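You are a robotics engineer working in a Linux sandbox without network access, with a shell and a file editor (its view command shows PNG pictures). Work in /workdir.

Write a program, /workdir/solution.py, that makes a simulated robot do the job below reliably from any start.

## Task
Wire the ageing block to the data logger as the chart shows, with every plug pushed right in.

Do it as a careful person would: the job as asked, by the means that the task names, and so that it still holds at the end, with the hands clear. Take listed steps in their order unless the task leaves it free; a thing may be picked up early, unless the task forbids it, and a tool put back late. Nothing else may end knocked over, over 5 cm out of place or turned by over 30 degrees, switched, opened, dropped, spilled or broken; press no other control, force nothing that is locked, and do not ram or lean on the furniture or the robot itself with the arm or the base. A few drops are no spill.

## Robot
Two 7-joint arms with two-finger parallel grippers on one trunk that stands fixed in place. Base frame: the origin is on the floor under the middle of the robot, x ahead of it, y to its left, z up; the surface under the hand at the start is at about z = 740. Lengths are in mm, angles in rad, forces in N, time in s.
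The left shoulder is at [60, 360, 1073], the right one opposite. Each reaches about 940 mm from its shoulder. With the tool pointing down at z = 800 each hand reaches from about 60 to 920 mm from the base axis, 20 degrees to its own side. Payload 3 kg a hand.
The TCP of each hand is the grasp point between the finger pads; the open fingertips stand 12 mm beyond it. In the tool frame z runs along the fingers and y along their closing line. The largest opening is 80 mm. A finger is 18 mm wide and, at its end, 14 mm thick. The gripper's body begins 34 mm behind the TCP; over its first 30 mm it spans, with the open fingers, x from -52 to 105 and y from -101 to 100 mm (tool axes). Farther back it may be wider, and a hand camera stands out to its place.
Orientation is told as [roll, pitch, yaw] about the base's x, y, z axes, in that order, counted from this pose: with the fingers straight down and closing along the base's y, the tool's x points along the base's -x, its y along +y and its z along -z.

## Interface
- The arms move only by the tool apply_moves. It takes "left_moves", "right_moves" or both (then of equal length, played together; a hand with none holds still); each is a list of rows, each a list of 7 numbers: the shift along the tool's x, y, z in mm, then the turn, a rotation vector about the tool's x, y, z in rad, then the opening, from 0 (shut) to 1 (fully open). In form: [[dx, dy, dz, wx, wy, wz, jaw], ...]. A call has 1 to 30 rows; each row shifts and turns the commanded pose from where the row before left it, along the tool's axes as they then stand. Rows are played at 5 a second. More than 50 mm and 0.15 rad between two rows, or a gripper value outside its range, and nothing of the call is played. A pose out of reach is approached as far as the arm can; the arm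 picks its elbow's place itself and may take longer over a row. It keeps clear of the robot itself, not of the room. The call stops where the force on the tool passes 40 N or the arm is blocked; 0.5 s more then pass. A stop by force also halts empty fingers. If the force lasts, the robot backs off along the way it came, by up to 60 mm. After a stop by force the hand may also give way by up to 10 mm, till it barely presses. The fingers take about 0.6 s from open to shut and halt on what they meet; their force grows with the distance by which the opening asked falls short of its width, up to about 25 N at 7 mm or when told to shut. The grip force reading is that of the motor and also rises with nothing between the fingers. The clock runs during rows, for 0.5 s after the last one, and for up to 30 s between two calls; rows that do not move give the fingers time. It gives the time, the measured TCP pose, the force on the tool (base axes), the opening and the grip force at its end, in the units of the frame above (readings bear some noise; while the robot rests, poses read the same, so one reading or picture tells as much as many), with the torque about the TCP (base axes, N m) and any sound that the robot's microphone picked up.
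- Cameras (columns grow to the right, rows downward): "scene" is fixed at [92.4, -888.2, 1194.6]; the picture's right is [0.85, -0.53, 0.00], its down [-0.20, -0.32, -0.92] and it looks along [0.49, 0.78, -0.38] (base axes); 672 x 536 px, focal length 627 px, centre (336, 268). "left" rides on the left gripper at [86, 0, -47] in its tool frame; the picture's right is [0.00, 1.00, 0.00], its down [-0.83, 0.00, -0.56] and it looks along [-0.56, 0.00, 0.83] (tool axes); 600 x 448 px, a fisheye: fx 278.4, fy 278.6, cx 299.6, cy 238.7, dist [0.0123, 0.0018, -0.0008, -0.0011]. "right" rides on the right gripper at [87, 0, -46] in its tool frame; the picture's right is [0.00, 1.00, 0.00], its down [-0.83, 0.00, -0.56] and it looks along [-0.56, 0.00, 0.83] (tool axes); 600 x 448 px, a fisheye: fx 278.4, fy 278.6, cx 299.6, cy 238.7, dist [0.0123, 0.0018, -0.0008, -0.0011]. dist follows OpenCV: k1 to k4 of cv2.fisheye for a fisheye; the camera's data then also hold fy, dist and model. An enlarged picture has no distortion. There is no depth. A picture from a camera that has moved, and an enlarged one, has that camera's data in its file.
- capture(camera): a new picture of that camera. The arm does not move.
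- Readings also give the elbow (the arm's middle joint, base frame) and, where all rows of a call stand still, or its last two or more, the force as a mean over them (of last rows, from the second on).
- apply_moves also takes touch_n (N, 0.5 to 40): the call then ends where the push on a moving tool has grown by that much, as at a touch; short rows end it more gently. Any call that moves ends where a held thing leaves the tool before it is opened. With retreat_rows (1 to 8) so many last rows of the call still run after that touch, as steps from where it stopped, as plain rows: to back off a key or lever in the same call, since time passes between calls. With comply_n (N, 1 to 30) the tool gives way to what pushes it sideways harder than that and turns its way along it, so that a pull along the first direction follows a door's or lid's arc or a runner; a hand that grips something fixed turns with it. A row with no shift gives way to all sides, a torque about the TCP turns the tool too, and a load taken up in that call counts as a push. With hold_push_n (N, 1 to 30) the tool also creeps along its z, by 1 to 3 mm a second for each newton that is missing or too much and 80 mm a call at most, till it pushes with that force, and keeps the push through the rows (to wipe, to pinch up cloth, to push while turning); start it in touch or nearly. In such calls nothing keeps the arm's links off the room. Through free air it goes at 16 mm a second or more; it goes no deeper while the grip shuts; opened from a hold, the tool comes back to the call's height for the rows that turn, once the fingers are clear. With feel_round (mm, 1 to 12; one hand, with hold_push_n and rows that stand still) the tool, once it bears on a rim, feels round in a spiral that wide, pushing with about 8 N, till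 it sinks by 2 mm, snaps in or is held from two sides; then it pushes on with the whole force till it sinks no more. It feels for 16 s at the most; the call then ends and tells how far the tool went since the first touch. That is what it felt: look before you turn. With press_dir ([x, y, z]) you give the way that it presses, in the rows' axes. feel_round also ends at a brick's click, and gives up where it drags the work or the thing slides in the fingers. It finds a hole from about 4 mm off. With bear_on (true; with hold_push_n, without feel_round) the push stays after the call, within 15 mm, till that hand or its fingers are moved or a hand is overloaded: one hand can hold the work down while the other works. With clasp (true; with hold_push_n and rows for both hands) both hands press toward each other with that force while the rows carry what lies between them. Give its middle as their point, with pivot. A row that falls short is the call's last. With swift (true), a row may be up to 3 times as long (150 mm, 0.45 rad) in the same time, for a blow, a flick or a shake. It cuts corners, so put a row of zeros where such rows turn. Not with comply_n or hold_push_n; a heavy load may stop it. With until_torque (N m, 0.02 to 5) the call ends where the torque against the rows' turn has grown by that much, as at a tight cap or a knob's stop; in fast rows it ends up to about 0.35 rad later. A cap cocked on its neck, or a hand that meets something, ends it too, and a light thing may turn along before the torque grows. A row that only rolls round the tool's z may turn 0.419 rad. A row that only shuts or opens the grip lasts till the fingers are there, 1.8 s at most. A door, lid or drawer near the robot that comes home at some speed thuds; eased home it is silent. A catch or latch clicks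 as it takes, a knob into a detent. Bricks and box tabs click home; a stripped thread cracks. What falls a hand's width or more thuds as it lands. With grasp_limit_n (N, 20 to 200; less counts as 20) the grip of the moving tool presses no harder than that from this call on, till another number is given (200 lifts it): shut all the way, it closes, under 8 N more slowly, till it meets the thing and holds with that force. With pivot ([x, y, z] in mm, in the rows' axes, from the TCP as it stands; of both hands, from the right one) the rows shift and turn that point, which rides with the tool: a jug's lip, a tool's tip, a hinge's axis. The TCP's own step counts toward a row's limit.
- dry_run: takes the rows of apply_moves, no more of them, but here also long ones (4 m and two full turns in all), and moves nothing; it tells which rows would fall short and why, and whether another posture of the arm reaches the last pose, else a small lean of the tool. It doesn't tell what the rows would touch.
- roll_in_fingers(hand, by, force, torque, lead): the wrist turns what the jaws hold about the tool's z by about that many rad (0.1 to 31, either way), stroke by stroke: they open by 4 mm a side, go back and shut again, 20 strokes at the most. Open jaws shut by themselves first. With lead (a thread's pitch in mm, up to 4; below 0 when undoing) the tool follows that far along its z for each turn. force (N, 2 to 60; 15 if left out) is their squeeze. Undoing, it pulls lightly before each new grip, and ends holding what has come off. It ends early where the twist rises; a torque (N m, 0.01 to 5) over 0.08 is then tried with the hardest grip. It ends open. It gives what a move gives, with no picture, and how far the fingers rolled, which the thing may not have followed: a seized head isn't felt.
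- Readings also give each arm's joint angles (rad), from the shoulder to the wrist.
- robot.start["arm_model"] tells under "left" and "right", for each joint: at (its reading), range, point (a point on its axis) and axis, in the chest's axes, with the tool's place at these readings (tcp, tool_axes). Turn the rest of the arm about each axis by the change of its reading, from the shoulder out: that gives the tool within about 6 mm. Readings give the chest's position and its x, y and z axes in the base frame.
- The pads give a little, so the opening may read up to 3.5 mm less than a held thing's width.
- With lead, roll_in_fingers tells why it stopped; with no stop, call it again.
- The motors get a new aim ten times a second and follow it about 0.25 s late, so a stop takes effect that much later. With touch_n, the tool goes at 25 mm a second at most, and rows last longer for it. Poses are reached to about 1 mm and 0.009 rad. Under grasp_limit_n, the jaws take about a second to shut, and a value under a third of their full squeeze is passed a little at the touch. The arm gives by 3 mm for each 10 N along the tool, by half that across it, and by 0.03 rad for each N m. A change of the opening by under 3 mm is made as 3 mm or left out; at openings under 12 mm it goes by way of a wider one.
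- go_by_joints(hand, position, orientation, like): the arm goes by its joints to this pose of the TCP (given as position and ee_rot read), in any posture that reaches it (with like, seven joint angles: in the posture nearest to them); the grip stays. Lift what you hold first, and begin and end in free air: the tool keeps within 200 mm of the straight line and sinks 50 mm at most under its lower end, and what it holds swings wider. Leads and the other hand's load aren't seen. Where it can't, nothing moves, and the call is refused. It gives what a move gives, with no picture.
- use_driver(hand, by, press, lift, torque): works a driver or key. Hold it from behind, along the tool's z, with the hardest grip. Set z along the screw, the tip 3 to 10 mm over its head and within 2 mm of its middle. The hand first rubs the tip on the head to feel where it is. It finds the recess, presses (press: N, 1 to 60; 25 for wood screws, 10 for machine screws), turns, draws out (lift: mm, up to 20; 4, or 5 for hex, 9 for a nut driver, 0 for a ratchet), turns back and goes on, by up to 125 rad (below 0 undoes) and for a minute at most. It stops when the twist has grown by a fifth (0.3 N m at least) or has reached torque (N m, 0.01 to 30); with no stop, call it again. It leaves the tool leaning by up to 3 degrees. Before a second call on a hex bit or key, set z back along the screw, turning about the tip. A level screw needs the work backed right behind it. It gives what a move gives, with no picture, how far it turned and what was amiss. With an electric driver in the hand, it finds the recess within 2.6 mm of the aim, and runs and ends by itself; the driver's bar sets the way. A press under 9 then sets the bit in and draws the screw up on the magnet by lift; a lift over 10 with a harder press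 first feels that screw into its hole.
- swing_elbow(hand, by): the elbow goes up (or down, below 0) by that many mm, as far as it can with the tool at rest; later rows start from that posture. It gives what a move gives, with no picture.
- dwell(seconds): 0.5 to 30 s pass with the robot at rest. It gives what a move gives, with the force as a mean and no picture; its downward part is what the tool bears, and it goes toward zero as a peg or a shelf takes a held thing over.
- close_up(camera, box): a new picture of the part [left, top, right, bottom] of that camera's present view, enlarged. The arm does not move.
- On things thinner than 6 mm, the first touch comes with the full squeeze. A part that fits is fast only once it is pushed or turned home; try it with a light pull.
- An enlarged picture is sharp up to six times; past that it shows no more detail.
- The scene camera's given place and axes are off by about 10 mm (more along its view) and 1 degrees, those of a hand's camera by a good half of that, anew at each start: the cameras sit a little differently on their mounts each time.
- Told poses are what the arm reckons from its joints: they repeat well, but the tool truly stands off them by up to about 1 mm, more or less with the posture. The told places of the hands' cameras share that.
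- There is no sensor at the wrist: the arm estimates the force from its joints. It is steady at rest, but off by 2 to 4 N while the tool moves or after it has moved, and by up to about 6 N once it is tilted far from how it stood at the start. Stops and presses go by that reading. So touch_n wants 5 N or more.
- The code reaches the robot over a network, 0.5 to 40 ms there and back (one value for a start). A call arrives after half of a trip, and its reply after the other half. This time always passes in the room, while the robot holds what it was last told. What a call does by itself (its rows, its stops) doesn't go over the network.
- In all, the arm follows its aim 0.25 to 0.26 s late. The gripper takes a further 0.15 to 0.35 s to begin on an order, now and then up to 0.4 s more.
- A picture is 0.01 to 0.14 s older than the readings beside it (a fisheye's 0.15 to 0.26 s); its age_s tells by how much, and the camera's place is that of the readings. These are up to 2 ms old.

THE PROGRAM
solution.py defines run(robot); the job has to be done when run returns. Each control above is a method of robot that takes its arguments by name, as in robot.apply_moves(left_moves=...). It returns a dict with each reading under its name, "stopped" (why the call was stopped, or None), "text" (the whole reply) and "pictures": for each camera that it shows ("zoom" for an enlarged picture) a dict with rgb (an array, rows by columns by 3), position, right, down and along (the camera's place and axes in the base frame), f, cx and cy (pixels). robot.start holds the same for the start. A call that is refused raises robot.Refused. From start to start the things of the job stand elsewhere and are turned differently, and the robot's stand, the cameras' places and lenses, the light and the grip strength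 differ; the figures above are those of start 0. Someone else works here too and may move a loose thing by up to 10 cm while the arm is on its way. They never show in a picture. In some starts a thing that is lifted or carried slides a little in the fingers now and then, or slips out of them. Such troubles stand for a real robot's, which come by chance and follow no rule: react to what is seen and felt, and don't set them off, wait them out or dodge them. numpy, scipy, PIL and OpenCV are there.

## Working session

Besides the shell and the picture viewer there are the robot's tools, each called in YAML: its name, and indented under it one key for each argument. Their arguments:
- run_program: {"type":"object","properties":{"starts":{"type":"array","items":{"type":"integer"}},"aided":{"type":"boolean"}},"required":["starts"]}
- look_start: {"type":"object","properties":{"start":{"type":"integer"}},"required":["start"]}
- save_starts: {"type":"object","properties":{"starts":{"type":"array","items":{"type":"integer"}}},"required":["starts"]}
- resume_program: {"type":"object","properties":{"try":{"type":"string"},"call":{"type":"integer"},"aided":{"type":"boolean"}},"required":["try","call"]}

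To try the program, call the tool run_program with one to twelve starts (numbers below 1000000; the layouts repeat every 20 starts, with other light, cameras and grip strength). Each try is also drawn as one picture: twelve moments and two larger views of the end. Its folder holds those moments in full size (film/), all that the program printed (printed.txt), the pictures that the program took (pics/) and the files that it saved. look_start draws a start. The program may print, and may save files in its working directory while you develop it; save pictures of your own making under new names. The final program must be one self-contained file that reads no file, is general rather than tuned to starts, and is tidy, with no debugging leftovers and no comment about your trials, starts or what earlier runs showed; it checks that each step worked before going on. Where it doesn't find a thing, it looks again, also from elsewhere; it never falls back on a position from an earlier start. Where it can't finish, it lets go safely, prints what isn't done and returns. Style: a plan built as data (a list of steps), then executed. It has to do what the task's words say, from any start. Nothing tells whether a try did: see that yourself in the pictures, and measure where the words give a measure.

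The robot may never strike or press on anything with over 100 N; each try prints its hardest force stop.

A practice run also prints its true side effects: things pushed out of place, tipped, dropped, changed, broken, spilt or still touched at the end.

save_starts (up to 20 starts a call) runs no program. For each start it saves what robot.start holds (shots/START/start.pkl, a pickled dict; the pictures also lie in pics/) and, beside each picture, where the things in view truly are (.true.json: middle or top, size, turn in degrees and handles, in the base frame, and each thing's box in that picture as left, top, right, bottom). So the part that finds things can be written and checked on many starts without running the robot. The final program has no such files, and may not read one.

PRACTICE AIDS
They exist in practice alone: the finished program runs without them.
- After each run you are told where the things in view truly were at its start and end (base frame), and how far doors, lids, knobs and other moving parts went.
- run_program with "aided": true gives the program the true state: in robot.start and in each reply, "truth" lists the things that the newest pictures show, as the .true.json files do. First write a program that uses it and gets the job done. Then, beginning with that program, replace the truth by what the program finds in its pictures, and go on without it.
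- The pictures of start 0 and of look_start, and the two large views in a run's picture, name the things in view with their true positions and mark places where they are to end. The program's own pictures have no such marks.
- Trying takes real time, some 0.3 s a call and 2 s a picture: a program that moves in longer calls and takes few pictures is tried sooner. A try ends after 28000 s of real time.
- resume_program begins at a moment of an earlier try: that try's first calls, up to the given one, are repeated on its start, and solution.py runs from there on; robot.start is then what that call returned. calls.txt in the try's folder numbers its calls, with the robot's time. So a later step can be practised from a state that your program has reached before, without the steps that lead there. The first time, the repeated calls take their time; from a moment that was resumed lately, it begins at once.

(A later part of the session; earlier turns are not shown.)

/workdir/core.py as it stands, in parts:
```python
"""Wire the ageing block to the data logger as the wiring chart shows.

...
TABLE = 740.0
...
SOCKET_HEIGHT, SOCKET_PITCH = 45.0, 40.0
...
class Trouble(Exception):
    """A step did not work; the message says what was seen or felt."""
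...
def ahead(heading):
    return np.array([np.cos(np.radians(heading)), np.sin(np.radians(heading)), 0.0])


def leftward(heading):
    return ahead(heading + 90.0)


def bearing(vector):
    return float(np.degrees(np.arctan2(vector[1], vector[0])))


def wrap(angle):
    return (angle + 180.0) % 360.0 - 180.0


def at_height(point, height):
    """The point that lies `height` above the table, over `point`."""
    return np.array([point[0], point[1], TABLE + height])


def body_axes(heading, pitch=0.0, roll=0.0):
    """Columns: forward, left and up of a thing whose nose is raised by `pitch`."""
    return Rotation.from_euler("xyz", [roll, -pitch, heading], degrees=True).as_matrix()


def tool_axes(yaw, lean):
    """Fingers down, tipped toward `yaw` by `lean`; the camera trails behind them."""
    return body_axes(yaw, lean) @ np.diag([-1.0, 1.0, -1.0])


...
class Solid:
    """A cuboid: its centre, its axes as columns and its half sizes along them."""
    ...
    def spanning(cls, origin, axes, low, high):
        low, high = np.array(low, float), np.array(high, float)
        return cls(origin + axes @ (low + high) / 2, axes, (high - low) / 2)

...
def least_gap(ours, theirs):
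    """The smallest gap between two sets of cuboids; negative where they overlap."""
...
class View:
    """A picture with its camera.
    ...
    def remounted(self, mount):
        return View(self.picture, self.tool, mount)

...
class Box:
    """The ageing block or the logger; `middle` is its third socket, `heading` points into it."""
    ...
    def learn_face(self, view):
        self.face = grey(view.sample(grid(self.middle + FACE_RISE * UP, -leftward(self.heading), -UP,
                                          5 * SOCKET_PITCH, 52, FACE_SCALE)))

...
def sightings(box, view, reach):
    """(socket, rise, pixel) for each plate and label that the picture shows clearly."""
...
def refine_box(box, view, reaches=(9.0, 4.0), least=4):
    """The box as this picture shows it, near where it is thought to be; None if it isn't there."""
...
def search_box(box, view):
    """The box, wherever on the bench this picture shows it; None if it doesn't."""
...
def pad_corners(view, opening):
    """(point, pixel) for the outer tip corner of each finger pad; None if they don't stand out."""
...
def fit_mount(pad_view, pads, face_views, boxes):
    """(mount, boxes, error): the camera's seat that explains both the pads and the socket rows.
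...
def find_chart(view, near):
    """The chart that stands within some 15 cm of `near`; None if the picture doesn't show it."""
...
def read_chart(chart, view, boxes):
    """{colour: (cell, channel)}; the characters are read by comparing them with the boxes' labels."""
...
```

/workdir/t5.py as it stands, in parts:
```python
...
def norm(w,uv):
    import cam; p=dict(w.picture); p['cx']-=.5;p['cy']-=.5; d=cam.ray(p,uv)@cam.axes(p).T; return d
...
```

View /workdir/v/m.png

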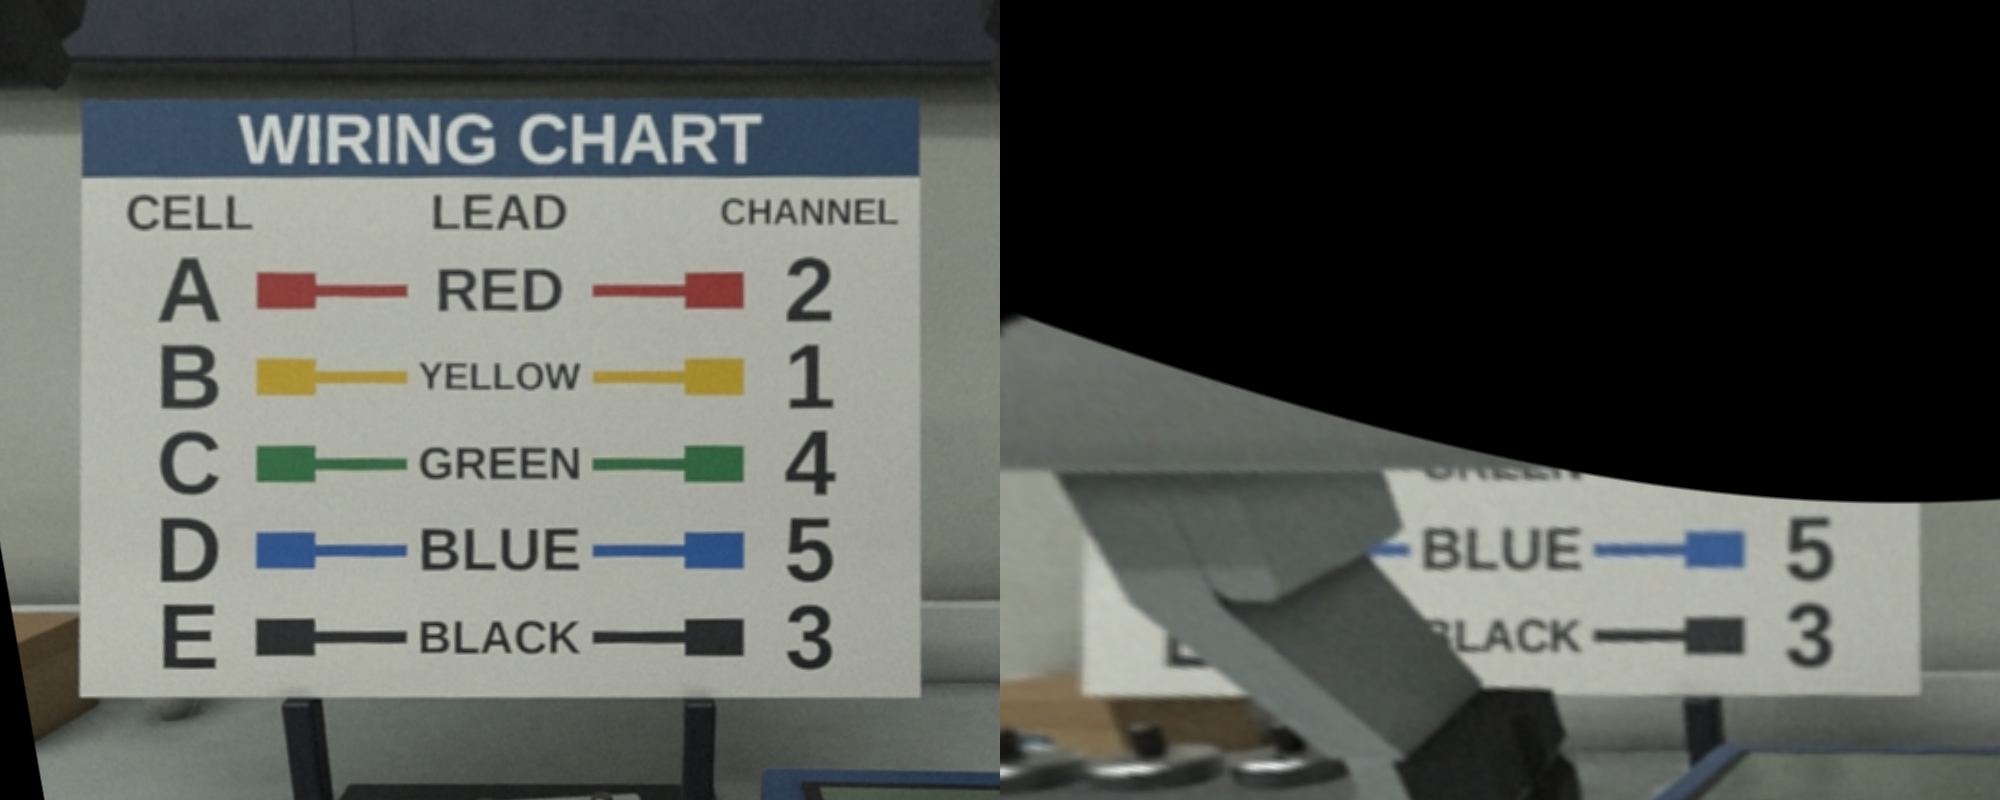

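```bash
cd /workdir; cat > src/e_hand.py <<'E'
# ---------------------------------------------------------------- the hands

FULL_OPENING = 80.0
ARM_SPAN = 708.0        # shoulder to wrist, a little short of stretched
ROW_TURN = 7.5

# The gripper as cuboids in the tool frame: palm, front box, camera and wrist.
HAND_PARTS = [((-21, -103, -118), (21, 103, -37)), ((-53, -18, -88), (-21, 18, -48)),
              ((21, -18, -90), (113, 18, -52)), ((-55, -55, -330), (55, 55, -118))]


@dataclass
class Pose:
    position: np.ndarray
    yaw: float = 0.0
    lean: float = 0.0

    @property
    def axes(self):
        return tool_axes(self.yaw, self.lean)

    def shifted(self, shift):
        return replace(self, position=self.position + shift)

    def at(self, height):
        return replace(self, position=at_height(self.position, height))

    def steps_to(self, goal, stride, turn=ROW_TURN):
        """Evenly spaced poses up to `goal`, itself included."""
        way, yaw, lean = goal.position - self.position, goal.yaw - self.yaw, goal.lean - self.lean
        count = int(np.ceil(max(np.linalg.norm(way) / stride, np.hypot(yaw, lean) / turn, 1e-6)))
        return [Pose(self.position + way * part, self.yaw + yaw * part, self.lean + lean * part)
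                for part in np.arange(1, count + 1) / count]

    def solids(self, opening):
        """The room that the gripper takes up at this pose."""
        tips, knuckles = opening / 2 + 14, opening / 2 + 27
        parts = HAND_PARTS + [((-9, -tips, -5), (9, tips, 12)), ((-11, -knuckles, -37), (11, knuckles, -14))]
        axes = self.axes
        return [Solid.spanning(self.position, axes, low, high) for low, high in parts]


class Hand:
    """One arm with its gripper and camera."""

    def __init__(self, robot, name):
        self.robot, self.name = robot, name
        self.side = 1.0 if name == "left" else -1.0
        self.mount = np.zeros(7)
        self.opening = FULL_OPENING
        self.reply = robot.start
        self.aim = self.tool
        self.yaw = 0.0

    def reading(self, name):
        return np.array(self.reply[f"{self.name}_{name}"], float)

    @property
    def tool(self):
        turn = Rotation.from_euler("xyz", self.reading("ee_rot")).as_matrix()
        return self.reading("position"), turn @ tool_axes(0, 0)

    @property
    def width(self):
        return float(self.reading("gripper_width"))

    @property
    def pose(self):
        position, axes = self.aim
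        yaw = self.yaw + wrap(bearing(axes[:, 1]) - 90 - self.yaw)
        return Pose(position, yaw, float(np.degrees(np.arctan2(axes[:, 2] @ ahead(yaw), -axes[2, 2]))))

    @property
    def home(self):
        return Pose(at_height((370, 470 * self.side), 280))

    def spans(self, pose):
        """A quick test of reach, from the arm's length and the wrist's range of turn."""
        along = pose.axes[:, 2]
        way = pose.position - 207 * along - [60, 360 * self.side, 1073]
        span = np.hypot(way @ along, np.linalg.norm(np.cross(way, along)) - 88)
        return 215 < span < ARM_SPAN and -185 < self.side * (pose.yaw - bearing(way)) < 100

    def rows(self, poses):
        (position, axes), rows = self.aim, []
        for pose in poses:
            turn = Rotation.from_matrix(axes.T @ pose.axes).as_rotvec()
            rows.append([*map(float, [*axes.T @ (pose.position - position), *turn]), self.opening / FULL_OPENING])
            position, axes = pose.position, pose.axes
        return {f"{self.name}_moves": rows}

    def path(self, stations, stride, turn=ROW_TURN):
        return [pose for here, there in zip([self.pose, *stations], stations)
                for pose in here.steps_to(there, stride, turn)]

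    def reaches(self, *stations):
        """Whether the arm can really go through these poses from where it is."""
        if not all(map(self.spans, stations)):
            return False
        return "fall short" not in self.robot.dry_run(**self.rows(self.path(stations, 1000, 90)[:30]))["text"]

    def feel(self, *stations, stride=40.0, opening=None, settle=0, **options):
        """Go through the poses; returns why the arm stopped early, or None."""
        if opening is not None:
            self.opening = float(opening)
        poses = self.path(stations, stride) + [stations[-1]] * settle
        for first in range(0, len(poses), 30):
            batch = poses[first:first + 30]
            self.reply = self.robot.apply_moves(**self.rows(batch), **options)
            position, axes = self.tool
            self.yaw = min(batch[::-1], key=lambda pose: np.linalg.norm(pose.position - position)
                           + 100 * np.linalg.norm(pose.axes - axes)).yaw
            lag, twist = batch[-1].position - position, Rotation.from_matrix(axes.T @ batch[-1].axes).as_rotvec()
            if self.reply["stopped"] or np.linalg.norm(lag) > 15 or np.linalg.norm(twist) > 0.1:
                self.aim = position, axes
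                return self.reply["stopped"] or "it fell short"
            self.aim = position + lag / 2, axes @ Rotation.from_rotvec(twist / 2).as_matrix()
        return None

    def move(self, *stations, **options):
        stopped = self.feel(*stations, **options)
        if stopped:
            raise Trouble(f"the {self.name} arm stopped: {stopped}")

    def set_opening(self, opening):
        self.move(self.pose, opening=opening, settle=4)

    def look(self, box=None):
        """A picture from the hand's camera, or an enlarged one of the part `box` of it."""
        if box is None:
            self.reply = self.robot.capture(camera=self.name)
        else:
            self.reply = self.robot.close_up(camera=self.name, box=box)
        return View(self.reply["pictures"][self.name if box is None else "zoom"], self.tool, self.mount)


E
cat > src/f_bench.py <<'E'
# ---------------------------------------------------------------- the bench

SAFE_HEIGHT = 165.0     # the fingers pass over both boxes


class Bench:
    """What is known about the bench, and the skills that work on it."""

    def __init__(self, robot):
        self.hands = {name: Hand(robot, name) for name in ("left", "right")}
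        self.block = Box("ageing block", "ABCDE", (160, 105, 30), clutter=21.0)
        self.logger = Box("data logger", "12345", (60, 160, 25))
        self.chart = None
        self.wiring = {}        # colour: (cell, channel)
        self.plugged = {}       # socket: colour
        self.logger_start = None

    @property
    def boxes(self):
        return self.block, self.logger

    def box_of(self, socket):
        return self.block if socket in self.block.sockets else self.logger

    def remember(self, box):
        box.middle[2] = TABLE + SOCKET_HEIGHT
        if box.name == self.block.name:
            self.block = box
        else:
            self.logger = box

    # ------------------------------------------------------------ getting about

    def obstacles(self, but=None):
        solids = [solid for thing in (*self.boxes, self.chart)
                  if thing is not None and thing.middle is not None for solid in thing.solids()]
        for socket in self.plugged.keys() - {but}:
            box = self.box_of(socket)
            solids.append(Solid.spanning(box.socket(socket), body_axes(box.heading), (-46, -11, -7), (0, 11, 7)))
        return solids

    def clearance(self, poses, opening):
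        obstacles = self.obstacles()
        return min(least_gap(pose.solids(opening), obstacles) for pose in poses) if obstacles else np.inf

    def travel(self, hand, goal, **options):
        """Take a hand to `goal`: straight if that is clear, else over the top of everything."""
        for other in self.hands.values():
            if other is not hand and np.linalg.norm(other.pose.position - other.home.position) > 20:
                self.fly(other, other.home)
        self.fly(hand, goal, **options)

    def fly(self, hand, goal, **options):
        here = hand.pose
        raised = [pose.at(max(pose.position[2] - TABLE, SAFE_HEIGHT)) for pose in (here, goal)]
        drawn_back = [pose.shifted([-100, 0, 0]) for pose in raised]
        routes = [[goal], [*raised, goal], [raised[0], *drawn_back, raised[1], goal]]
        opening = max(hand.width, options.get("opening", 0))
        enough = min(15.0, self.clearance([here, goal], opening) - 0.5)
        margins = (self.clearance(hand.path(route, 20), opening) for route in routes)
        hand.move(*next((route for route, margin in zip(routes, margins) if margin >= enough), routes[-1]), **options)

    def look_from(self, hand, pose, box=None, **options):
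        self.travel(hand, pose, settle=2, **options)
        return hand.look(box)

    def facing(self, box):
        """A pose from which the camera sees a box's whole face, clear of the fingers."""
        return Pose(at_height(box.middle - 130 * ahead(box.heading), 150), box.heading, 38)

    # ------------------------------------------------------------ the survey

    def find_boxes(self, hand):
        for x, y, height in ((420, 0, 210), (380, 80, 250), (380, -120, 250), (500, 0, 270)):
            view = self.look_from(hand, Pose(at_height((x, y), height), 0, 32))
            found = [search_box(box, view) for box in self.boxes]
            if None not in found:
                for box in found:
                    self.remember(box)
                return view
        raise Trouble("the ageing block and the data logger were not both found")

    def find_pads(self, hand):
        for x, y, lean in ((460, 480, -25), (420, 420, -35), (520, 540, -30), (480, 300, -40)):
            view = self.look_from(hand, Pose(at_height((x, y * hand.side), 260), 0, lean), opening=FULL_OPENING)
            pads = pad_corners(view, hand.width)
            if pads:
                mount, _, _ = fit_mount(view, pads, [], [])
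                if np.linalg.norm(mount[:3]) < 45 and np.linalg.norm(mount[3:6]) < np.radians(3):
                    hand.mount = mount
                    return view, pads
        raise Trouble(f"the {hand.name} camera does not show the finger pads")

    def calibrate(self, name):
        """Work out how a hand's camera sits, from its own pads and from both socket rows."""
        hand = self.hands[name]
        pad_view, pads = self.find_pads(hand)
        views = [self.find_boxes(hand)]
        between = (self.block.middle + self.logger.middle) / 2
        poses = [Pose(at_height(between - [50, 0, 0], 190), -25 * hand.side, 8), *map(self.facing, self.boxes)]
        views += [self.look_from(hand, pose) for pose in poses]
        boxes = [replace(box, face=None) for box in self.boxes]
        for reach in (12.0, 4.0):
            views = [view.remounted(hand.mount) for view in views]
            seen = [(view, [sightings(box, view, reach) for box in boxes]) for view in views]
            hand.mount, boxes, error = fit_mount(pad_view, pads, seen, boxes)
        if error > 0.7:
            raise Trouble(f"the {name} camera's pictures disagree by {error:.1f} mm")
        for box, view in zip(boxes, views[-2:]):
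            view = view.remounted(hand.mount)
            box = refine_box(box, view, least=5)
            if box is None:
                raise Trouble("a socket row was not where it had just been seen")
            box.learn_face(view)
            self.remember(box)
        self.logger_start = self.logger_start or self.logger

    def study_chart(self):
        hand = self.hands["right"]
        near = (self.block.centre + self.logger.centre) / 2 + [220, 0, 0]
        for back, side, height in ((470, 0, 310), (520, -80, 290), (420, 80, 340)):
            stand = at_height((max(near[0] - back, 400), near[1] + side), height)
            view = self.look_from(hand, Pose(stand, 0, 55), box=[130, 100, 470, 354])
            self.chart = find_chart(view, near)
            self.wiring = self.chart and read_chart(self.chart, view, self.boxes)
            if self.wiring:
                print("chart:", ", ".join(f"{cell}-{colour}-{channel}" for colour, (cell, channel) in self.wiring.items()))
                return
        raise Trouble("the chart could not be read")

    def relocate(self, hand, box):
        """Look at a box again; returns the picture."""
        view = self.look_from(hand, self.facing(box))
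        found = refine_box(box, view) or search_box(box, view)
        if found is None:
            return self.find_boxes(hand)
        self.remember(found)
        return view

E
cat > rec.py <<'E'
"""dev: robot proxy that logs and records"""
import pickle,numpy as np,os,time,builtins,sys,traceback
LOG=open('log.txt','a',buffering=1)
def L(*a): print(*a,file=LOG)
class Rec:
    def __init__(s,robot):
        s._r=robot; s.start=robot.start; s.Refused=robot.Refused; s.n=0; s.npic=0; s.truth=[]
        s.f=open('rec.pkl','wb'); pickle.dump(('start',{},{k:v for k,v in robot.start.items() if k!='pictures'}),s.f)
    def __getattr__(s,name):
        fn=getattr(s._r,name)
        def call(**k):
            o=fn(**k); s.n+=1
            pickle.dump((name,k,o),s.f); s.f.flush()
            who=[f.name for f in traceback.extract_stack()[:-1] if f.filename.endswith('core.py') and f.name not in('move','feel','fly','look','run','look_from','travel')][-2:]
            if name=='apply_moves':
                h='left' if 'left_moves' in k else 'right'
                L(f'#{s.n}','/'.join(who),h[0],len(k[h+'_moves']),o[h+'_position'],np.degrees(o[h+'_ee_rot']).round().astype(int).tolist(),'F',o[h+'_force'],'w',o[h+'_gripper_width'],o['stopped'] or '',[l for l in o['text'].split('\n') if 'sound' in l or 'heard' in l or 'felt' in l or 'short' in l] or '')
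            elif name=='dry_run': L(f'#{s.n}','dry',o['text'][:150])
            else: L(f'#{s.n}','/'.join(who),name,k.get('camera',''))
            s.truth=o.get('truth',s.truth)
            return o
        return call
E
cat > solution.py <<'E'
import sys; sys.path.insert(0,'/workdir')
from rec import *
from core import *
np.set_printoptions(precision=1,suppress=True)
def run(robot):
    r=Rec(robot); b=Bench(r)
    b.calibrate('left'); L(b.hands['left'].mount*100,b.block.centre,b.block.heading,b.logger.centre,b.logger.heading)
    b.calibrate('right'); L(b.hands['right'].mount*100,b.block.centre,b.block.heading,b.logger.centre,b.logger.heading)
    b.study_chart(); L(b.chart)
    h=b.hands['right']
    for k in range(3):
        lg=b.logger; n=ahead(lg.heading); e=leftward(lg.heading)
        if b.block.middle[0]<b.logger_start.middle[0]:
            p=Pose(at_height(lg.middle+e*75+n*(120+17),92),lg.heading,12); d=-n
        else:
            p=Pose(at_height(lg.middle+e*85-n*19,72),lg.heading,25); d=n
        b.travel(h,p.at(160),opening=0); h.move(p,stride=12)
        L('clear',b.clearance([p],0))
        h.feel(p.shifted(d*(6+20)),stride=4)
        h.move(h.pose.shifted(-d*8),h.pose.shifted(-d*8).at(160),stride=20)
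        b.relocate(h,b.logger); L('MOVED',(b.logger.centre-lg.centre)@body_axes(lg.heading),b.logger.heading-lg.heading)
E
python -c "import dv"
```

```text
(no output)
```

run_program:
  starts: [0,15]
  aided: true

```text
start 0: the program crashed; ended at 5 s after 3 calls; force stops 0; side effects: none; picture: runs/012_start0/film.png
truly, at the start (base frame, mm): red lead middle [504.0, -344.0, 742.0]; red plug middle [645.0, -335.0, 746.0], turned -97.0 degrees; red plug middle [639.0, -384.0, 746.0], turned -97.0 degrees; yellow lead middle [457.0, 398.0, 742.0]; yellow plug middle [597.0, 382.0, 746.0], turned -107.0 degrees; yellow plug middle [583.0, 334.0, 746.0], turned -107.0 degrees; green lead middle [561.0, -12.0, 742.0]; green plug middle [545.0, -156.0, 746.0], turned 151.0 degrees; green plug middle [502.0, -131.0, 746.0], turned 151.0 degrees; blue lead middle [442.0, 282.0, 742.0]; blue plug middle [581.0, 261.0, 746.0], turned -109.0 degrees; blue plug middle [565.0, 214.0, 746.0], turned -109.0 degrees; black lead middle [530.0, -558.0, 742.0]; black plug middle [638.0, -467.0, 746.0], turned -60.0 degrees; black plug middle [663.0, -510.0, 746.0], turned -60.0 degrees; ageing block middle [654.0, 49.0, 800.0], turned -89.0 degrees
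truly, at the end (base frame, mm): red lead middle [504.0, -344.0, 742.0]; red plug middle [645.0, -335.0, 746.0], turned -97.0 degrees; red plug middle [639.0, -384.0, 746.0], turned -97.0 degrees; yellow lead middle [457.0, 398.0, 742.0]; yellow plug middle [597.0, 382.0, 746.0], turned -107.0 degrees; yellow plug middle [583.0, 334.0, 746.0], turned -107.0 degrees; green lead middle [561.0, -12.0, 742.0]; green plug middle [545.0, -156.0, 746.0], turned 151.0 degrees; green plug middle [502.0, -131.0, 746.0], turned 151.0 degrees; blue lead middle [442.0, 282.0, 742.0]; blue plug middle [581.0, 261.0, 746.0], turned -109.0 degrees; blue plug middle [565.0, 214.0, 746.0], turned -109.0 degrees; black lead middle [530.0, -558.0, 742.0]; black plug middle [638.0, -467.0, 746.0], turned -60.0 degrees; black plug middle [663.0, -510.0, 746.0], turned -60.0 degrees
Traceback (most recent call last):
  File "solution.py", line 7, in run
    b.calibrate('left'); L(b.hands['left'].mount*100,b.block.centre,b.block.heading,b.logger.centre,b.logger.heading)
    ~~~~~~~~~~~^^^^^^^^
  File "/workdir/core.py", line 674, in calibrate
    pad_view, pads = self.find_pads(hand)
                     ~~~~~~~~~~~~~~^^^^^^
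  File "/workdir/core.py", line 662, in find_pads
    view = self.look_from(hand, Pose(at_height((x, y * hand.side), 260), 0, lean), opening=FULL_OPENING)
  File "/workdir/core.py", line 642, in look_from
    return hand.look(box)
           ~~~~~~~~~^^^^^
  File "/workdir/core.py", line 575, in look
    return View(self.reply["pictures"][self.name if box is None else "zoom"], self.tool, self.mount)
                                                                              ^^^^^^^^^
  File "/workdir/core.py", line 501, in tool
    turn = Rotation.from_euler("xyz", self.reading("ee_rot")).as_matrix()
                                      ~~~~~~~~~~~~^^^^^^^^^^
  File "/workdir/core.py", line 497, in reading
    return np.array(self.reply[f"{self.name}_{name}"], float)
                    ~~~~~~~~~~^^^^^^^^^^^^^^^^^^^^^^^
KeyError: 'left_ee_rot'

start 15: the program crashed; ended at 5 s after 3 calls; force stops 0; side effects: none; picture: runs/012_start15/film.png
truly, at the start (base frame, mm): red lead middle [463.0, -378.0, 741.0]; red plug middle [593.0, -324.0, 746.0], turned -77.0 degrees; red plug middle [604.0, -372.0, 746.0], turned -77.0 degrees; yellow lead middle [658.0, 250.0, 742.0]; yellow plug middle [782.0, 306.0, 746.0], turned -67.0 degrees; yellow plug middle [801.0, 260.0, 746.0], turned -67.0 degrees; green lead middle [440.0, -90.0, 740.0]; green plug middle [532.0, -197.0, 746.0], turned -149.0 degrees; green plug middle [489.0, -222.0, 746.0], turned -149.0 degrees; blue lead middle [477.0, 100.0, 742.0]; blue plug middle [582.0, 194.0, 746.0], turned -59.0 degrees; blue plug middle [609.0, 152.0, 746.0], turned -59.0 degrees; black lead middle [718.0, -494.0, 742.0]; black plug middle [814.0, -390.0, 746.0], turned -53.0 degrees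; black plug middle [844.0, -430.0, 746.0], turned -53.0 degrees; ageing block middle [762.0, 47.0, 800.0], turned -77.0 degrees
truly, at the end (base frame, mm): red lead middle [463.0, -378.0, 741.0]; red plug middle [593.0, -324.0, 746.0], turned -77.0 degrees; red plug middle [604.0, -372.0, 746.0], turned -77.0 degrees; yellow lead middle [658.0, 250.0, 742.0]; yellow plug middle [782.0, 306.0, 746.0], turned -67.0 degrees; yellow plug middle [801.0, 260.0, 746.0], turned -67.0 degrees; green lead middle [440.0, -90.0, 740.0]; green plug middle [532.0, -197.0, 746.0], turned -149.0 degrees; green plug middle [489.0, -222.0, 746.0], turned -149.0 degrees; blue lead middle [477.0, 100.0, 742.0]; blue plug middle [582.0, 194.0, 746.0], turned -59.0 degrees; blue plug middle [609.0, 152.0, 746.0], turned -59.0 degrees; black lead middle [718.0, -494.0, 742.0]; black plug middle [814.0, -390.0, 746.0], turned -53.0 degrees; black plug middle [844.0, -430.0, 746.0], turned -53.0 degrees
Traceback (most recent call last):
  File "solution.py", line 7, in run
    b.calibrate('left'); L(b.hands['left'].mount*100,b.block.centre,b.block.heading,b.logger.centre,b.logger.heading)
    ~~~~~~~~~~~^^^^^^^^
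  File "/workdir/core.py", line 674, in calibrate
    pad_view, pads = self.find_pads(hand)
                     ~~~~~~~~~~~~~~^^^^^^
  File "/workdir/core.py", line 662, in find_pads
    view = self.look_from(hand, Pose(at_height((x, y * hand.side), 260), 0, lean), opening=FULL_OPENING)
  File "/workdir/core.py", line 642, in look_from
    return hand.look(box)
           ~~~~~~~~~^^^^^
  File "/workdir/core.py", line 575, in look
    return View(self.reply["pictures"][self.name if box is None else "zoom"], self.tool, self.mount)
                                                                              ^^^^^^^^^
  File "/workdir/core.py", line 501, in tool
    turn = Rotation.from_euler("xyz", self.reading("ee_rot")).as_matrix()
                                      ~~~~~~~~~~~~^^^^^^^^^^
  File "/workdir/core.py", line 497, in reading
    return np.array(self.reply[f"{self.name}_{name}"], float)
                    ~~~~~~~~~~^^^^^^^^^^^^^^^^^^^^^^^
KeyError: 'left_ee_rot'
```

```bash
cd /workdir; cat runs/012_start0/log.txt | cut -c1-200; grep -v 'calibrate' runs/012_start15/log.txt | cut -c1-200
```

```text
#1 calibrate/find_pads r 5 [369.7, -470.0, 1019.6] [0, 0, 0] F [2.1, 0.7, -0.4] w 80.1  
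#2 calibrate/find_pads l 13 [460.0, 480.6, 1000.1] [0, 25, 0] F [0.3, -1.2, 0.3] w 80.1  
#3 calibrate/find_pads capture left
```

```bash
cd /workdir; python - <<'E'
s=open('src/e_hand.py').read()
a=s.index('    def look(self')
s=s[:a]+'''    def look(self, box=None):
        """A picture from the hand's camera, or an enlarged one of the part `box` of it."""
        if box is None:
            picture = self.robot.capture(camera=self.name)["pictures"][self.name]
        else:
            picture = self.robot.close_up(camera=self.name, box=box)["pictures"]["zoom"]
        camera = View(picture)
        offset, turn = self.tool_from_camera
        return View(picture, (camera.position + offset @ camera.axes, camera.axes.T @ turn), self.mount)


'''
s=s.replace('''        self.yaw = 0.0

    def reading''','''        self.yaw = 0.0
        camera, (position, axes) = View(robot.start["pictures"][name]), self.tool
        self.tool_from_camera = camera.axes @ (position - camera.position), camera.axes @ axes

    def reading''')
open('src/e_hand.py','w').write(s)
s=open('rec.py').read().replace("{k:v for k,v in robot.start.items() if k!='pictures'}","dict(robot.start)")
open('rec.py','w').write(s)
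E
python -c "import dv"
```

```text
(no output)
```

run_program:
  starts: [0,15]
  aided: true

```text
start 0: the program ran to its end; ended at 72 s after 44 calls; force stops 0; side effects: none; picture: runs/013_start0/film.png
truly, at the start (base frame, mm): red lead middle [504.0, -344.0, 742.0]; red plug middle [645.0, -335.0, 746.0], turned -97.0 degrees; red plug middle [639.0, -384.0, 746.0], turned -97.0 degrees; yellow lead middle [457.0, 398.0, 742.0]; yellow plug middle [597.0, 382.0, 746.0], turned -107.0 degrees; yellow plug middle [583.0, 334.0, 746.0], turned -107.0 degrees; green lead middle [561.0, -12.0, 742.0]; green plug middle [545.0, -156.0, 746.0], turned 151.0 degrees; green plug middle [502.0, -131.0, 746.0], turned 151.0 degrees; blue lead middle [442.0, 282.0, 742.0]; blue plug middle [581.0, 261.0, 746.0], turned -109.0 degrees; blue plug middle [565.0, 214.0, 746.0], turned -109.0 degrees; black lead middle [530.0, -558.0, 742.0]; black plug middle [638.0, -467.0, 746.0], turned -60.0 degrees; black plug middle [663.0, -510.0, 746.0], turned -60.0 degrees; ageing block middle [654.0, 49.0, 800.0], turned -89.0 degrees
truly, at the end (base frame, mm): red lead middle [504.0, -344.0, 742.0]; red plug middle [645.0, -335.0, 746.0], turned -97.0 degrees; red plug middle [639.0, -384.0, 746.0], turned -97.0 degrees; yellow lead middle [457.0, 398.0, 742.0]; green lead middle [561.0, -12.0, 742.0]; green plug middle [545.0, -156.0, 746.0], turned 151.0 degrees; green plug middle [502.0, -131.0, 746.0], turned 151.0 degrees; blue lead middle [442.0, 282.0, 742.0]; blue plug middle [581.0, 261.0, 746.0], turned -109.0 degrees; blue plug middle [565.0, 214.0, 746.0], turned -109.0 degrees; black lead middle [530.0, -558.0, 742.0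]; black plug middle [638.0, -467.0, 746.0], turned -60.0 degrees; black plug middle [663.0, -510.0, 746.0], turned -60.0 degrees; data logger middle [675.0, -182.0, 790.0], turned -87.0 degrees; ageing block middle [654.0, 49.0, 800.0], turned -89.0 degrees; wiring chart middle [926.0, -73.0, 936.0], turned -90.0 degrees
chart: A-red-2, B-yellow-1, C-green-4, D-blue-5, E-black-3

start 15: the program ran to its end; ended at 69 s after 44 calls; force stops 3, the hardest at 40 N; side effects: none; picture: runs/013_start15/film.png
truly, at the start (base frame, mm): red lead middle [463.0, -378.0, 741.0]; red plug middle [593.0, -324.0, 746.0], turned -77.0 degrees; red plug middle [604.0, -372.0, 746.0], turned -77.0 degrees; yellow lead middle [658.0, 250.0, 742.0]; yellow plug middle [782.0, 306.0, 746.0], turned -67.0 degrees; yellow plug middle [801.0, 260.0, 746.0], turned -67.0 degrees; green lead middle [440.0, -90.0, 740.0]; green plug middle [532.0, -197.0, 746.0], turned -149.0 degrees; green plug middle [489.0, -222.0, 746.0], turned -149.0 degrees; blue lead middle [477.0, 100.0, 742.0]; blue plug middle [582.0, 194.0, 746.0], turned -59.0 degrees; blue plug middle [609.0, 152.0, 746.0], turned -59.0 degrees; black lead middle [718.0, -494.0, 742.0]; black plug middle [814.0, -390.0, 746.0], turned -53.0 degrees; black plug middle [844.0, -430.0, 746.0], turned -53.0 degrees; ageing block middle [762.0, 47.0, 800.0], turned -77.0 degrees
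truly, at the end (base frame, mm): red lead middle [463.0, -378.0, 741.0]; red plug middle [593.0, -324.0, 746.0], turned -77.0 degrees; red plug middle [604.0, -372.0, 746.0], turned -77.0 degrees; yellow lead middle [658.0, 250.0, 742.0]; yellow plug middle [782.0, 306.0, 746.0], turned -67.0 degrees; green lead middle [440.0, -90.0, 740.0]; green plug middle [532.0, -197.0, 746.0], turned -149.0 degrees; green plug middle [489.0, -222.0, 746.0], turned -149.0 degrees; blue lead middle [477.0, 100.0, 742.0]; blue plug middle [582.0, 194.0, 746.0], turned -59.0 degrees; blue plug middle [609.0, 152.0, 746.0], turned -59.0 degrees; black lead middle [718.0, -494.0, 742.0]; black plug middle [814.0, -390.0, 746.0], turned -53.0 degrees; black plug middle [844.0, -430.0, 746.0], turned -53.0 degrees; data logger middle [736.0, -195.0, 790.0], turned -92.0 degrees; ageing block middle [762.0, 47.0, 800.0], turned -77.0 degrees
chart: A-red-2, B-yellow-1, C-green-4, D-blue-5, E-black-3
```

```bash
cd /workdir; grep -v 'calibrate\|capture' runs/013_start0/log.txt | cut -c1-200; grep -v 'calibrate\|capture' runs/013_start15/log.txt | cut -c1-200
```

```text
[ -91.1 -183.7  926.7   -0.1   -0.5    0.3   -2.2] [654.5  49.4 785. ] 1.5002217552193382 [ 701.2 -189.9  785. ] -10.913431127511261
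[-923.1  816.4 1687.3   -0.     0.9    0.5   -1.3] [654.2  50.3 785. ] 1.5573520041391393 [ 701.2 -189.   785. ] -10.707738562665758
#25 study_chart r 8 [427.5, -68.5, 1049.9] [0, -55, 0] F [3.6, -2.5, -1.5] w 80.1  
#26 study_chart close_up right
Chart(middle=array([931.9, -70.3, 991.4]), heading=0.0)
#27  r 10 [790.9, -129.5, 900.6] [0, -12, -11] F [1.0, 0.3, -1.1] w 0.0  
#28  r 6 [790.8, -130.6, 832.5] [0, -12, -11] F [1.3, 0.1, 0.3] w 0.0  
clear 3.9652156859327343
#29  r 7 [770.6, -125.1, 837.3] [0, -12, -11] F [17.5, 1.4, 5.6] w 0.0  
#30  r 5 [773.0, -126.6, 897.0] [0, -12, -11] F [2.4, -0.5, -0.3] w 0.0  
#31 relocate r 9 [513.5, -152.9, 889.4] [0, -38, -11] F [3.6, -0.5, -0.5] w 0.0  
MOVED [-8.5  2.4  0. ] 4.368368424078129
#33  r 7 [777.1, -119.4, 899.1] [0, -12, -6] F [1.3, -0.1, -0.2] w 0.0  
#34  r 6 [778.0, -119.3, 832.3] [0, -12, -6] F [1.4, 1.3, -0.1] w 0.0  
clear 3.965215685932584
#35  r 7 [757.1, -115.0, 836.5] [0, -12, -6] F [16.8, 4.8, 4.1] w 0.0  
#36  r 5 [760.8, -117.9, 897.9] [0, -12, -6] F [2.0, 0.0, -1.5] w 0.0  
#37 relocate r 9 [503.1, -163.3, 889.1] [0, -38, -6] F [2.7, -1.4, 0.6] w 0.0  
MOVED [-9.4  0.7  0. ] 4.7642667328917
#39  r 7 [762.9, -110.5, 899.8] [0, -12, -2] F [1.3, -0.6, -0.5] w 0.0  
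#40  r 6 [762.9, -110.2, 832.0] [0, -12, -2] F [0.3, 0.6, -0.6] w 0.0  
clear 3.9652156859325354
#41  r 7 [742.0, -108.8, 836.6] [0, -12, -1] F [16.9, 5.3, 5.6] w 0.0  
#42  r 5 [745.4, -110.3, 897.2] [0, -12, -2] F [1.6, -0.3, -0.5] w 0.0  
#43 relocate r 9 [493.1, -178.1, 888.2] [0, -38, -2] F [3.4, -1.2, -0.7] w 0.0  
MOVED [-9.3  2.1  0. ] 4.879016894753924
[326.5  99.6 177.8   1.7   1.   -0.1  -1.4] [761.8  46.5 785. ] 13.025062780385921 [ 730.3 -196.4  785. ] 1.8005209413616767
[ -26.8 -253.6  222.3    0.1   -0.4    0.5   -0.4] [764.1  47.1 785. ] 13.187673263491712 [ 731.6 -196.   785. ] 1.5770654998946414
#25 study_chart r 8 [498.1, -74.5, 1049.4] [0, -55, 0] F [-0.8, -1.1, 0.4] w 80.0  
#26 study_chart close_up right
Chart(middle=array([1040.7, -104.7,  993.2]), heading=2.0)
#27  r 6 [650.4, -112.7, 900.2] [0, -25, 2] F [-0.6, 0.2, 0.2] w 0.0  
#28  r 8 [650.5, -113.2, 811.4] [0, -25, 1] F [-1.3, 0.3, 1.7] w 0.0  
clear 5.771810775781816
#29  r 7 [663.9, -108.9, 811.4] [0, -25, 1] F [-4.1, -0.4, 2.6] w 0.0 stopped in row 7 (right hand): the force on the tool passed its limit at 40 N (the readings are from after the stop); the commande
#30  r 6 [656.2, -110.0, 899.3] [0, -25, 1] F [-0.6, -0.5, 0.4] w 0.0  
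#31 relocate r 6 [541.8, -201.9, 890.3] [0, -38, 2] F [-1.0, 0.1, -0.9] w 0.0  
MOVED [ 6.6 -0.   0. ] -2.924049796958264
#33  r 4 [661.5, -109.4, 899.6] [0, -25, -1] F [-0.5, 0.0, 0.6] w 0.0  
#34  r 8 [661.5, -109.7, 812.6] [0, -25, -1] F [-0.8, 0.7, 1.0] w 0.0  
clear 5.771810775781774
#35  r 7 [665.5, -108.3, 812.7] [0, -25, -1] F [0.0, 0.4, 0.1] w 0.0 stopped in row 4 (right hand): the force on the tool passed its limit at 40 N (the readings are from after the stop); the commanded
#36  r 6 [656.7, -108.1, 898.8] [0, -25, -1] F [-0.6, 0.0, 0.4] w 0.0  
#37 relocate r 6 [548.1, -191.5, 890.2] [0, -38, -1] F [-0.8, -0.7, 1.0] w 0.0  
MOVED [0.1 0.3 0. ] -0.2167558661331781
#39  r 4 [661.3, -108.0, 899.4] [0, -25, -2] F [-0.5, 0.7, -0.6] w 0.0  
#40  r 8 [662.4, -108.3, 812.3] [0, -25, -2] F [-0.7, 0.4, -0.3] w 0.0  
clear 5.771810775781745
#41  r 7 [665.0, -108.8, 812.7] [0, -25, -2] F [-0.7, 0.7, -0.6] w 0.0 stopped in row 3 (right hand): the force on the tool passed its limit at 40 N (the readings are from after the stop); the command
#42  r 6 [657.1, -108.0, 899.2] [0, -25, -1] F [-0.3, -0.3, -0.7] w 0.0  
#43 relocate r 6 [548.5, -189.9, 890.8] [0, -38, -2] F [-1.5, 0.8, 1.7] w 0.0  
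MOVED [0.2 0.2 0. ] -0.09918164878040336
```

```bash
cd /workdir; grep '#29\|#35' runs/013_start15/log.txt | cut -c100-600; ls runs/013_start15/pics runs/013_start15/film | tr '\n' ' '
```

```text
: the force on the tool passed its limit at 40 N (the readings are from after the stop); the commanded pose is now the measured one 
 the force on the tool passed its limit at 40 N (the readings are from after the stop); the commanded pose is now the measured one 
runs/013_start15/film: 00_0s.png 01_6s.png 02_14s.png 03_23s.png 04_28s.png 05_34s.png 06_41s.png 07_47s.png 08_52s.png 09_59s.png 10_64s.png 11_69s.png  runs/013_start15/pics: 000_left.json 000_left.png 000_right.json 000_right.png 000_scene.json 000_scene.png 003_left.json 003_left.png 006_left.json 006_left.png 008_left.json 008_left.png 011_left.json 011_left.png 013_left.json 013_left.png 015_left.json 015_left.png 019_right.json 019_right.png 022_right.json 022_right.png 025_right.json 025_right.png 027_right.json 027_right.png 029_right.json 029_right.png 032_zoom.json 032_zoom.png 040_right.json 040_right.png 047_right.json 047_right.png 054_right.json 054_right.png 
```

View /workdir/runs/013_start15/film.png

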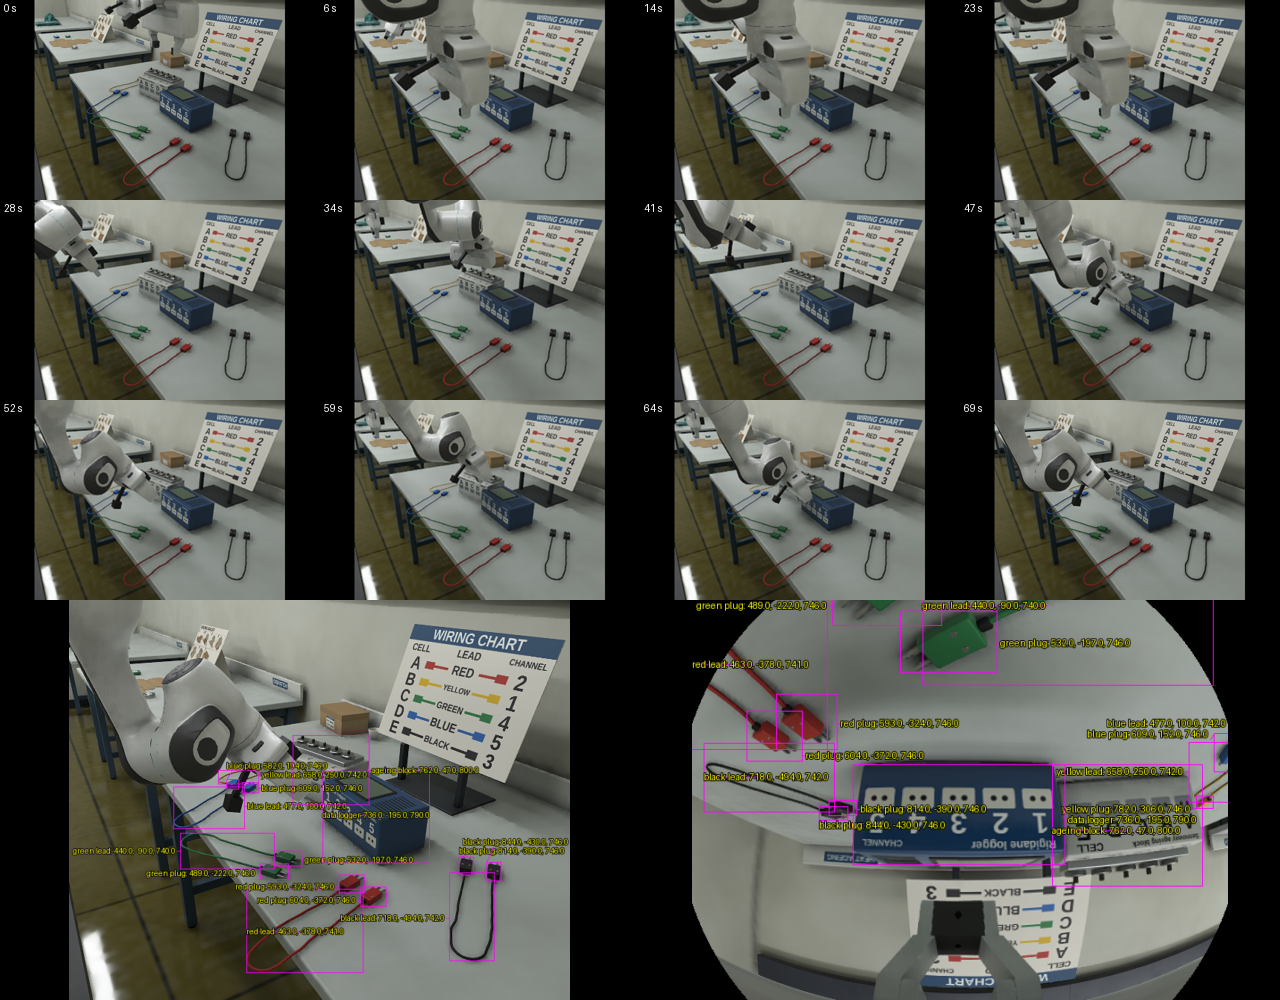

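```bash
cd /workdir; python - <<'E'
s=open('solution.py').read()
s=s.replace("e*85-n*19,72)","e*85-n*19,39)").replace("h.feel(p.shifted(d*(6+20)),stride=4)","h.feel(p.shifted(d*(6+20)),stride=4,touch_n=30)").replace("h.pose.shifted(-d*8),h.pose.shifted(-d*8).at(160)","h.pose.shifted(-d*25),h.pose.shifted(-d*25).at(160)").replace("b.travel(h,p.at(160),opening=0); h.move(p,stride=12)","b.travel(h,p.shifted(-d*20).at(160),opening=0); h.move(p.shifted(-d*20),p,stride=20)")
open('solution.py','w').write(s)
E
```

```text
(no output)
```

run_program:
  starts: [15]
  aided: true

```text
start 15: the program ran to its end; ended at 69 s after 44 calls; force stops 3, the hardest at 40 N; side effects: none; picture: runs/014_start15/film.png
truly, at the start (base frame, mm): red lead middle [463.0, -378.0, 741.0]; red plug middle [593.0, -324.0, 746.0], turned -77.0 degrees; red plug middle [604.0, -372.0, 746.0], turned -77.0 degrees; yellow lead middle [658.0, 250.0, 742.0]; yellow plug middle [782.0, 306.0, 746.0], turned -67.0 degrees; yellow plug middle [801.0, 260.0, 746.0], turned -67.0 degrees; green lead middle [440.0, -90.0, 740.0]; green plug middle [532.0, -197.0, 746.0], turned -149.0 degrees; green plug middle [489.0, -222.0, 746.0], turned -149.0 degrees; blue lead middle [477.0, 100.0, 742.0]; blue plug middle [582.0, 194.0, 746.0], turned -59.0 degrees; blue plug middle [609.0, 152.0, 746.0], turned -59.0 degrees; black lead middle [718.0, -494.0, 742.0]; black plug middle [814.0, -390.0, 746.0], turned -53.0 degrees; black plug middle [844.0, -430.0, 746.0], turned -53.0 degrees; ageing block middle [762.0, 47.0, 800.0], turned -77.0 degrees
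truly, at the end (base frame, mm): red lead middle [463.0, -378.0, 741.0]; red plug middle [593.0, -324.0, 746.0], turned -77.0 degrees; red plug middle [604.0, -372.0, 746.0], turned -77.0 degrees; yellow lead middle [658.0, 250.0, 742.0]; yellow plug middle [782.0, 306.0, 746.0], turned -67.0 degrees; green lead middle [440.0, -90.0, 740.0]; green plug middle [532.0, -197.0, 746.0], turned -149.0 degrees; green plug middle [489.0, -222.0, 746.0], turned -149.0 degrees; blue lead middle [477.0, 100.0, 742.0]; blue plug middle [582.0, 194.0, 746.0], turned -59.0 degrees; blue plug middle [609.0, 152.0, 746.0], turned -59.0 degrees; black lead middle [718.0, -494.0, 742.0]; black plug middle [814.0, -390.0, 746.0], turned -53.0 degrees; black plug middle [844.0, -430.0, 746.0], turned -53.0 degrees; data logger middle [732.0, -196.0, 790.0], turned -90.0 degrees; ageing block middle [762.0, 47.0, 800.0], turned -77.0 degrees
chart: A-red-2, B-yellow-1, C-green-4, D-blue-5, E-black-3
```

```bash
cd /workdir; grep -v 'calibrate\|capture' runs/014_start15/log.txt | cut -c1-200
```

```text
[313.8  97.1 169.    1.8   0.9  -0.1  -1.2] [762.1  46.9 785. ] 13.122448520560253 [ 730.9 -196.1  785. ] 1.6288694322856505
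[ -22.1 -262.7  259.3    0.    -0.3    0.5   -1. ] [763.2  46.4 785. ] 13.235465259818596 [ 731.4 -196.3  785. ] 1.6635640718295899
#25 study_chart r 8 [496.7, -75.0, 1049.9] [0, -55, 0] F [-0.6, 0.1, 0.4] w 80.0  
#26 study_chart close_up right
Chart(middle=array([1035.1, -104.6,  993.1]), heading=2.0)
#27  r 6 [630.4, -114.2, 900.2] [0, -25, 1] F [-0.8, 0.3, -0.1] w 0.0  
#28  r 9 [648.9, -114.1, 780.8] [0, -25, 1] F [-6.5, -0.2, 4.8] w 0.0  
clear 0.7449719638376138
#29  r 7 [655.7, -114.2, 782.7] [0, -27, 1] F [-1.8, 0.5, 0.3] w 0.0 stopped in row 4 (right hand): the force on the tool passed its limit at 40 N (the readings are from after the stop); the commanded
#30  r 8 [631.1, -114.6, 900.0] [0, -27, 2] F [-1.1, 1.0, 0.7] w 0.0  
#31 relocate r 6 [542.8, -201.8, 890.3] [0, -37, 2] F [-1.5, 0.6, 0.4] w 0.0  
MOVED [ 0.8 -0.2  0. ] -0.5403322630019907
#33  r 4 [631.4, -114.0, 900.5] [0, -25, 1] F [-1.5, 0.4, 1.3] w 0.0  
#34  r 9 [651.2, -111.9, 781.4] [0, -26, 1] F [-6.6, 0.0, 5.6] w 0.0  
clear 0.7449719638375994
#35  r 7 [655.8, -112.0, 782.5] [0, -27, 1] F [-2.6, 0.2, 2.8] w 0.0 stopped in row 4 (right hand): the force on the tool passed its limit at 40 N (the readings are from after the stop); the commanded
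#36  r 8 [631.4, -112.7, 899.4] [0, -26, 1] F [-0.7, -0.1, 0.9] w 0.0  
#37 relocate r 6 [543.3, -200.3, 890.7] [0, -38, 1] F [-0.8, 0.2, 1.4] w 0.0  
MOVED [0.6 0.4 0. ] -0.3029986937579767
#39  r 4 [633.3, -111.7, 900.1] [0, -25, 1] F [-1.8, 0.2, 1.4] w 0.0  
#40  r 9 [652.6, -112.4, 780.8] [0, -26, 1] F [-8.8, -0.6, 5.2] w 0.0  
clear 0.7449719638376138
#41  r 7 [656.8, -111.8, 782.1] [0, -27, 0] F [-3.3, -0.6, 1.5] w 0.0 stopped in row 4 (right hand): the force on the tool passed its limit at 40 N (the readings are from after the stop); the commande
#42  r 8 [633.9, -112.8, 900.7] [0, -27, 1] F [-0.1, -0.3, -1.0] w 0.0  
#43 relocate r 6 [543.3, -198.1, 890.4] [0, -38, 1] F [-1.2, 1.3, 1.3] w 0.0  
MOVED [0.8 0.2 0. ] -0.17756084249747595
```

```bash
cd /workdir; sed -i 's/((-53, -18, -88), (-21, 18, -48))/((-53, -18, -88), (-21, 18, -42))/' src/e_hand.py; python -c "import dv"; sed -i 's/e\*85-n\*19,39),lg.heading,25)/e*85-n*20,40),lg.heading,42)/; s/,stride=4,touch_n=30)/,stride=4)/' solution.py
```

```text
(no output)
```

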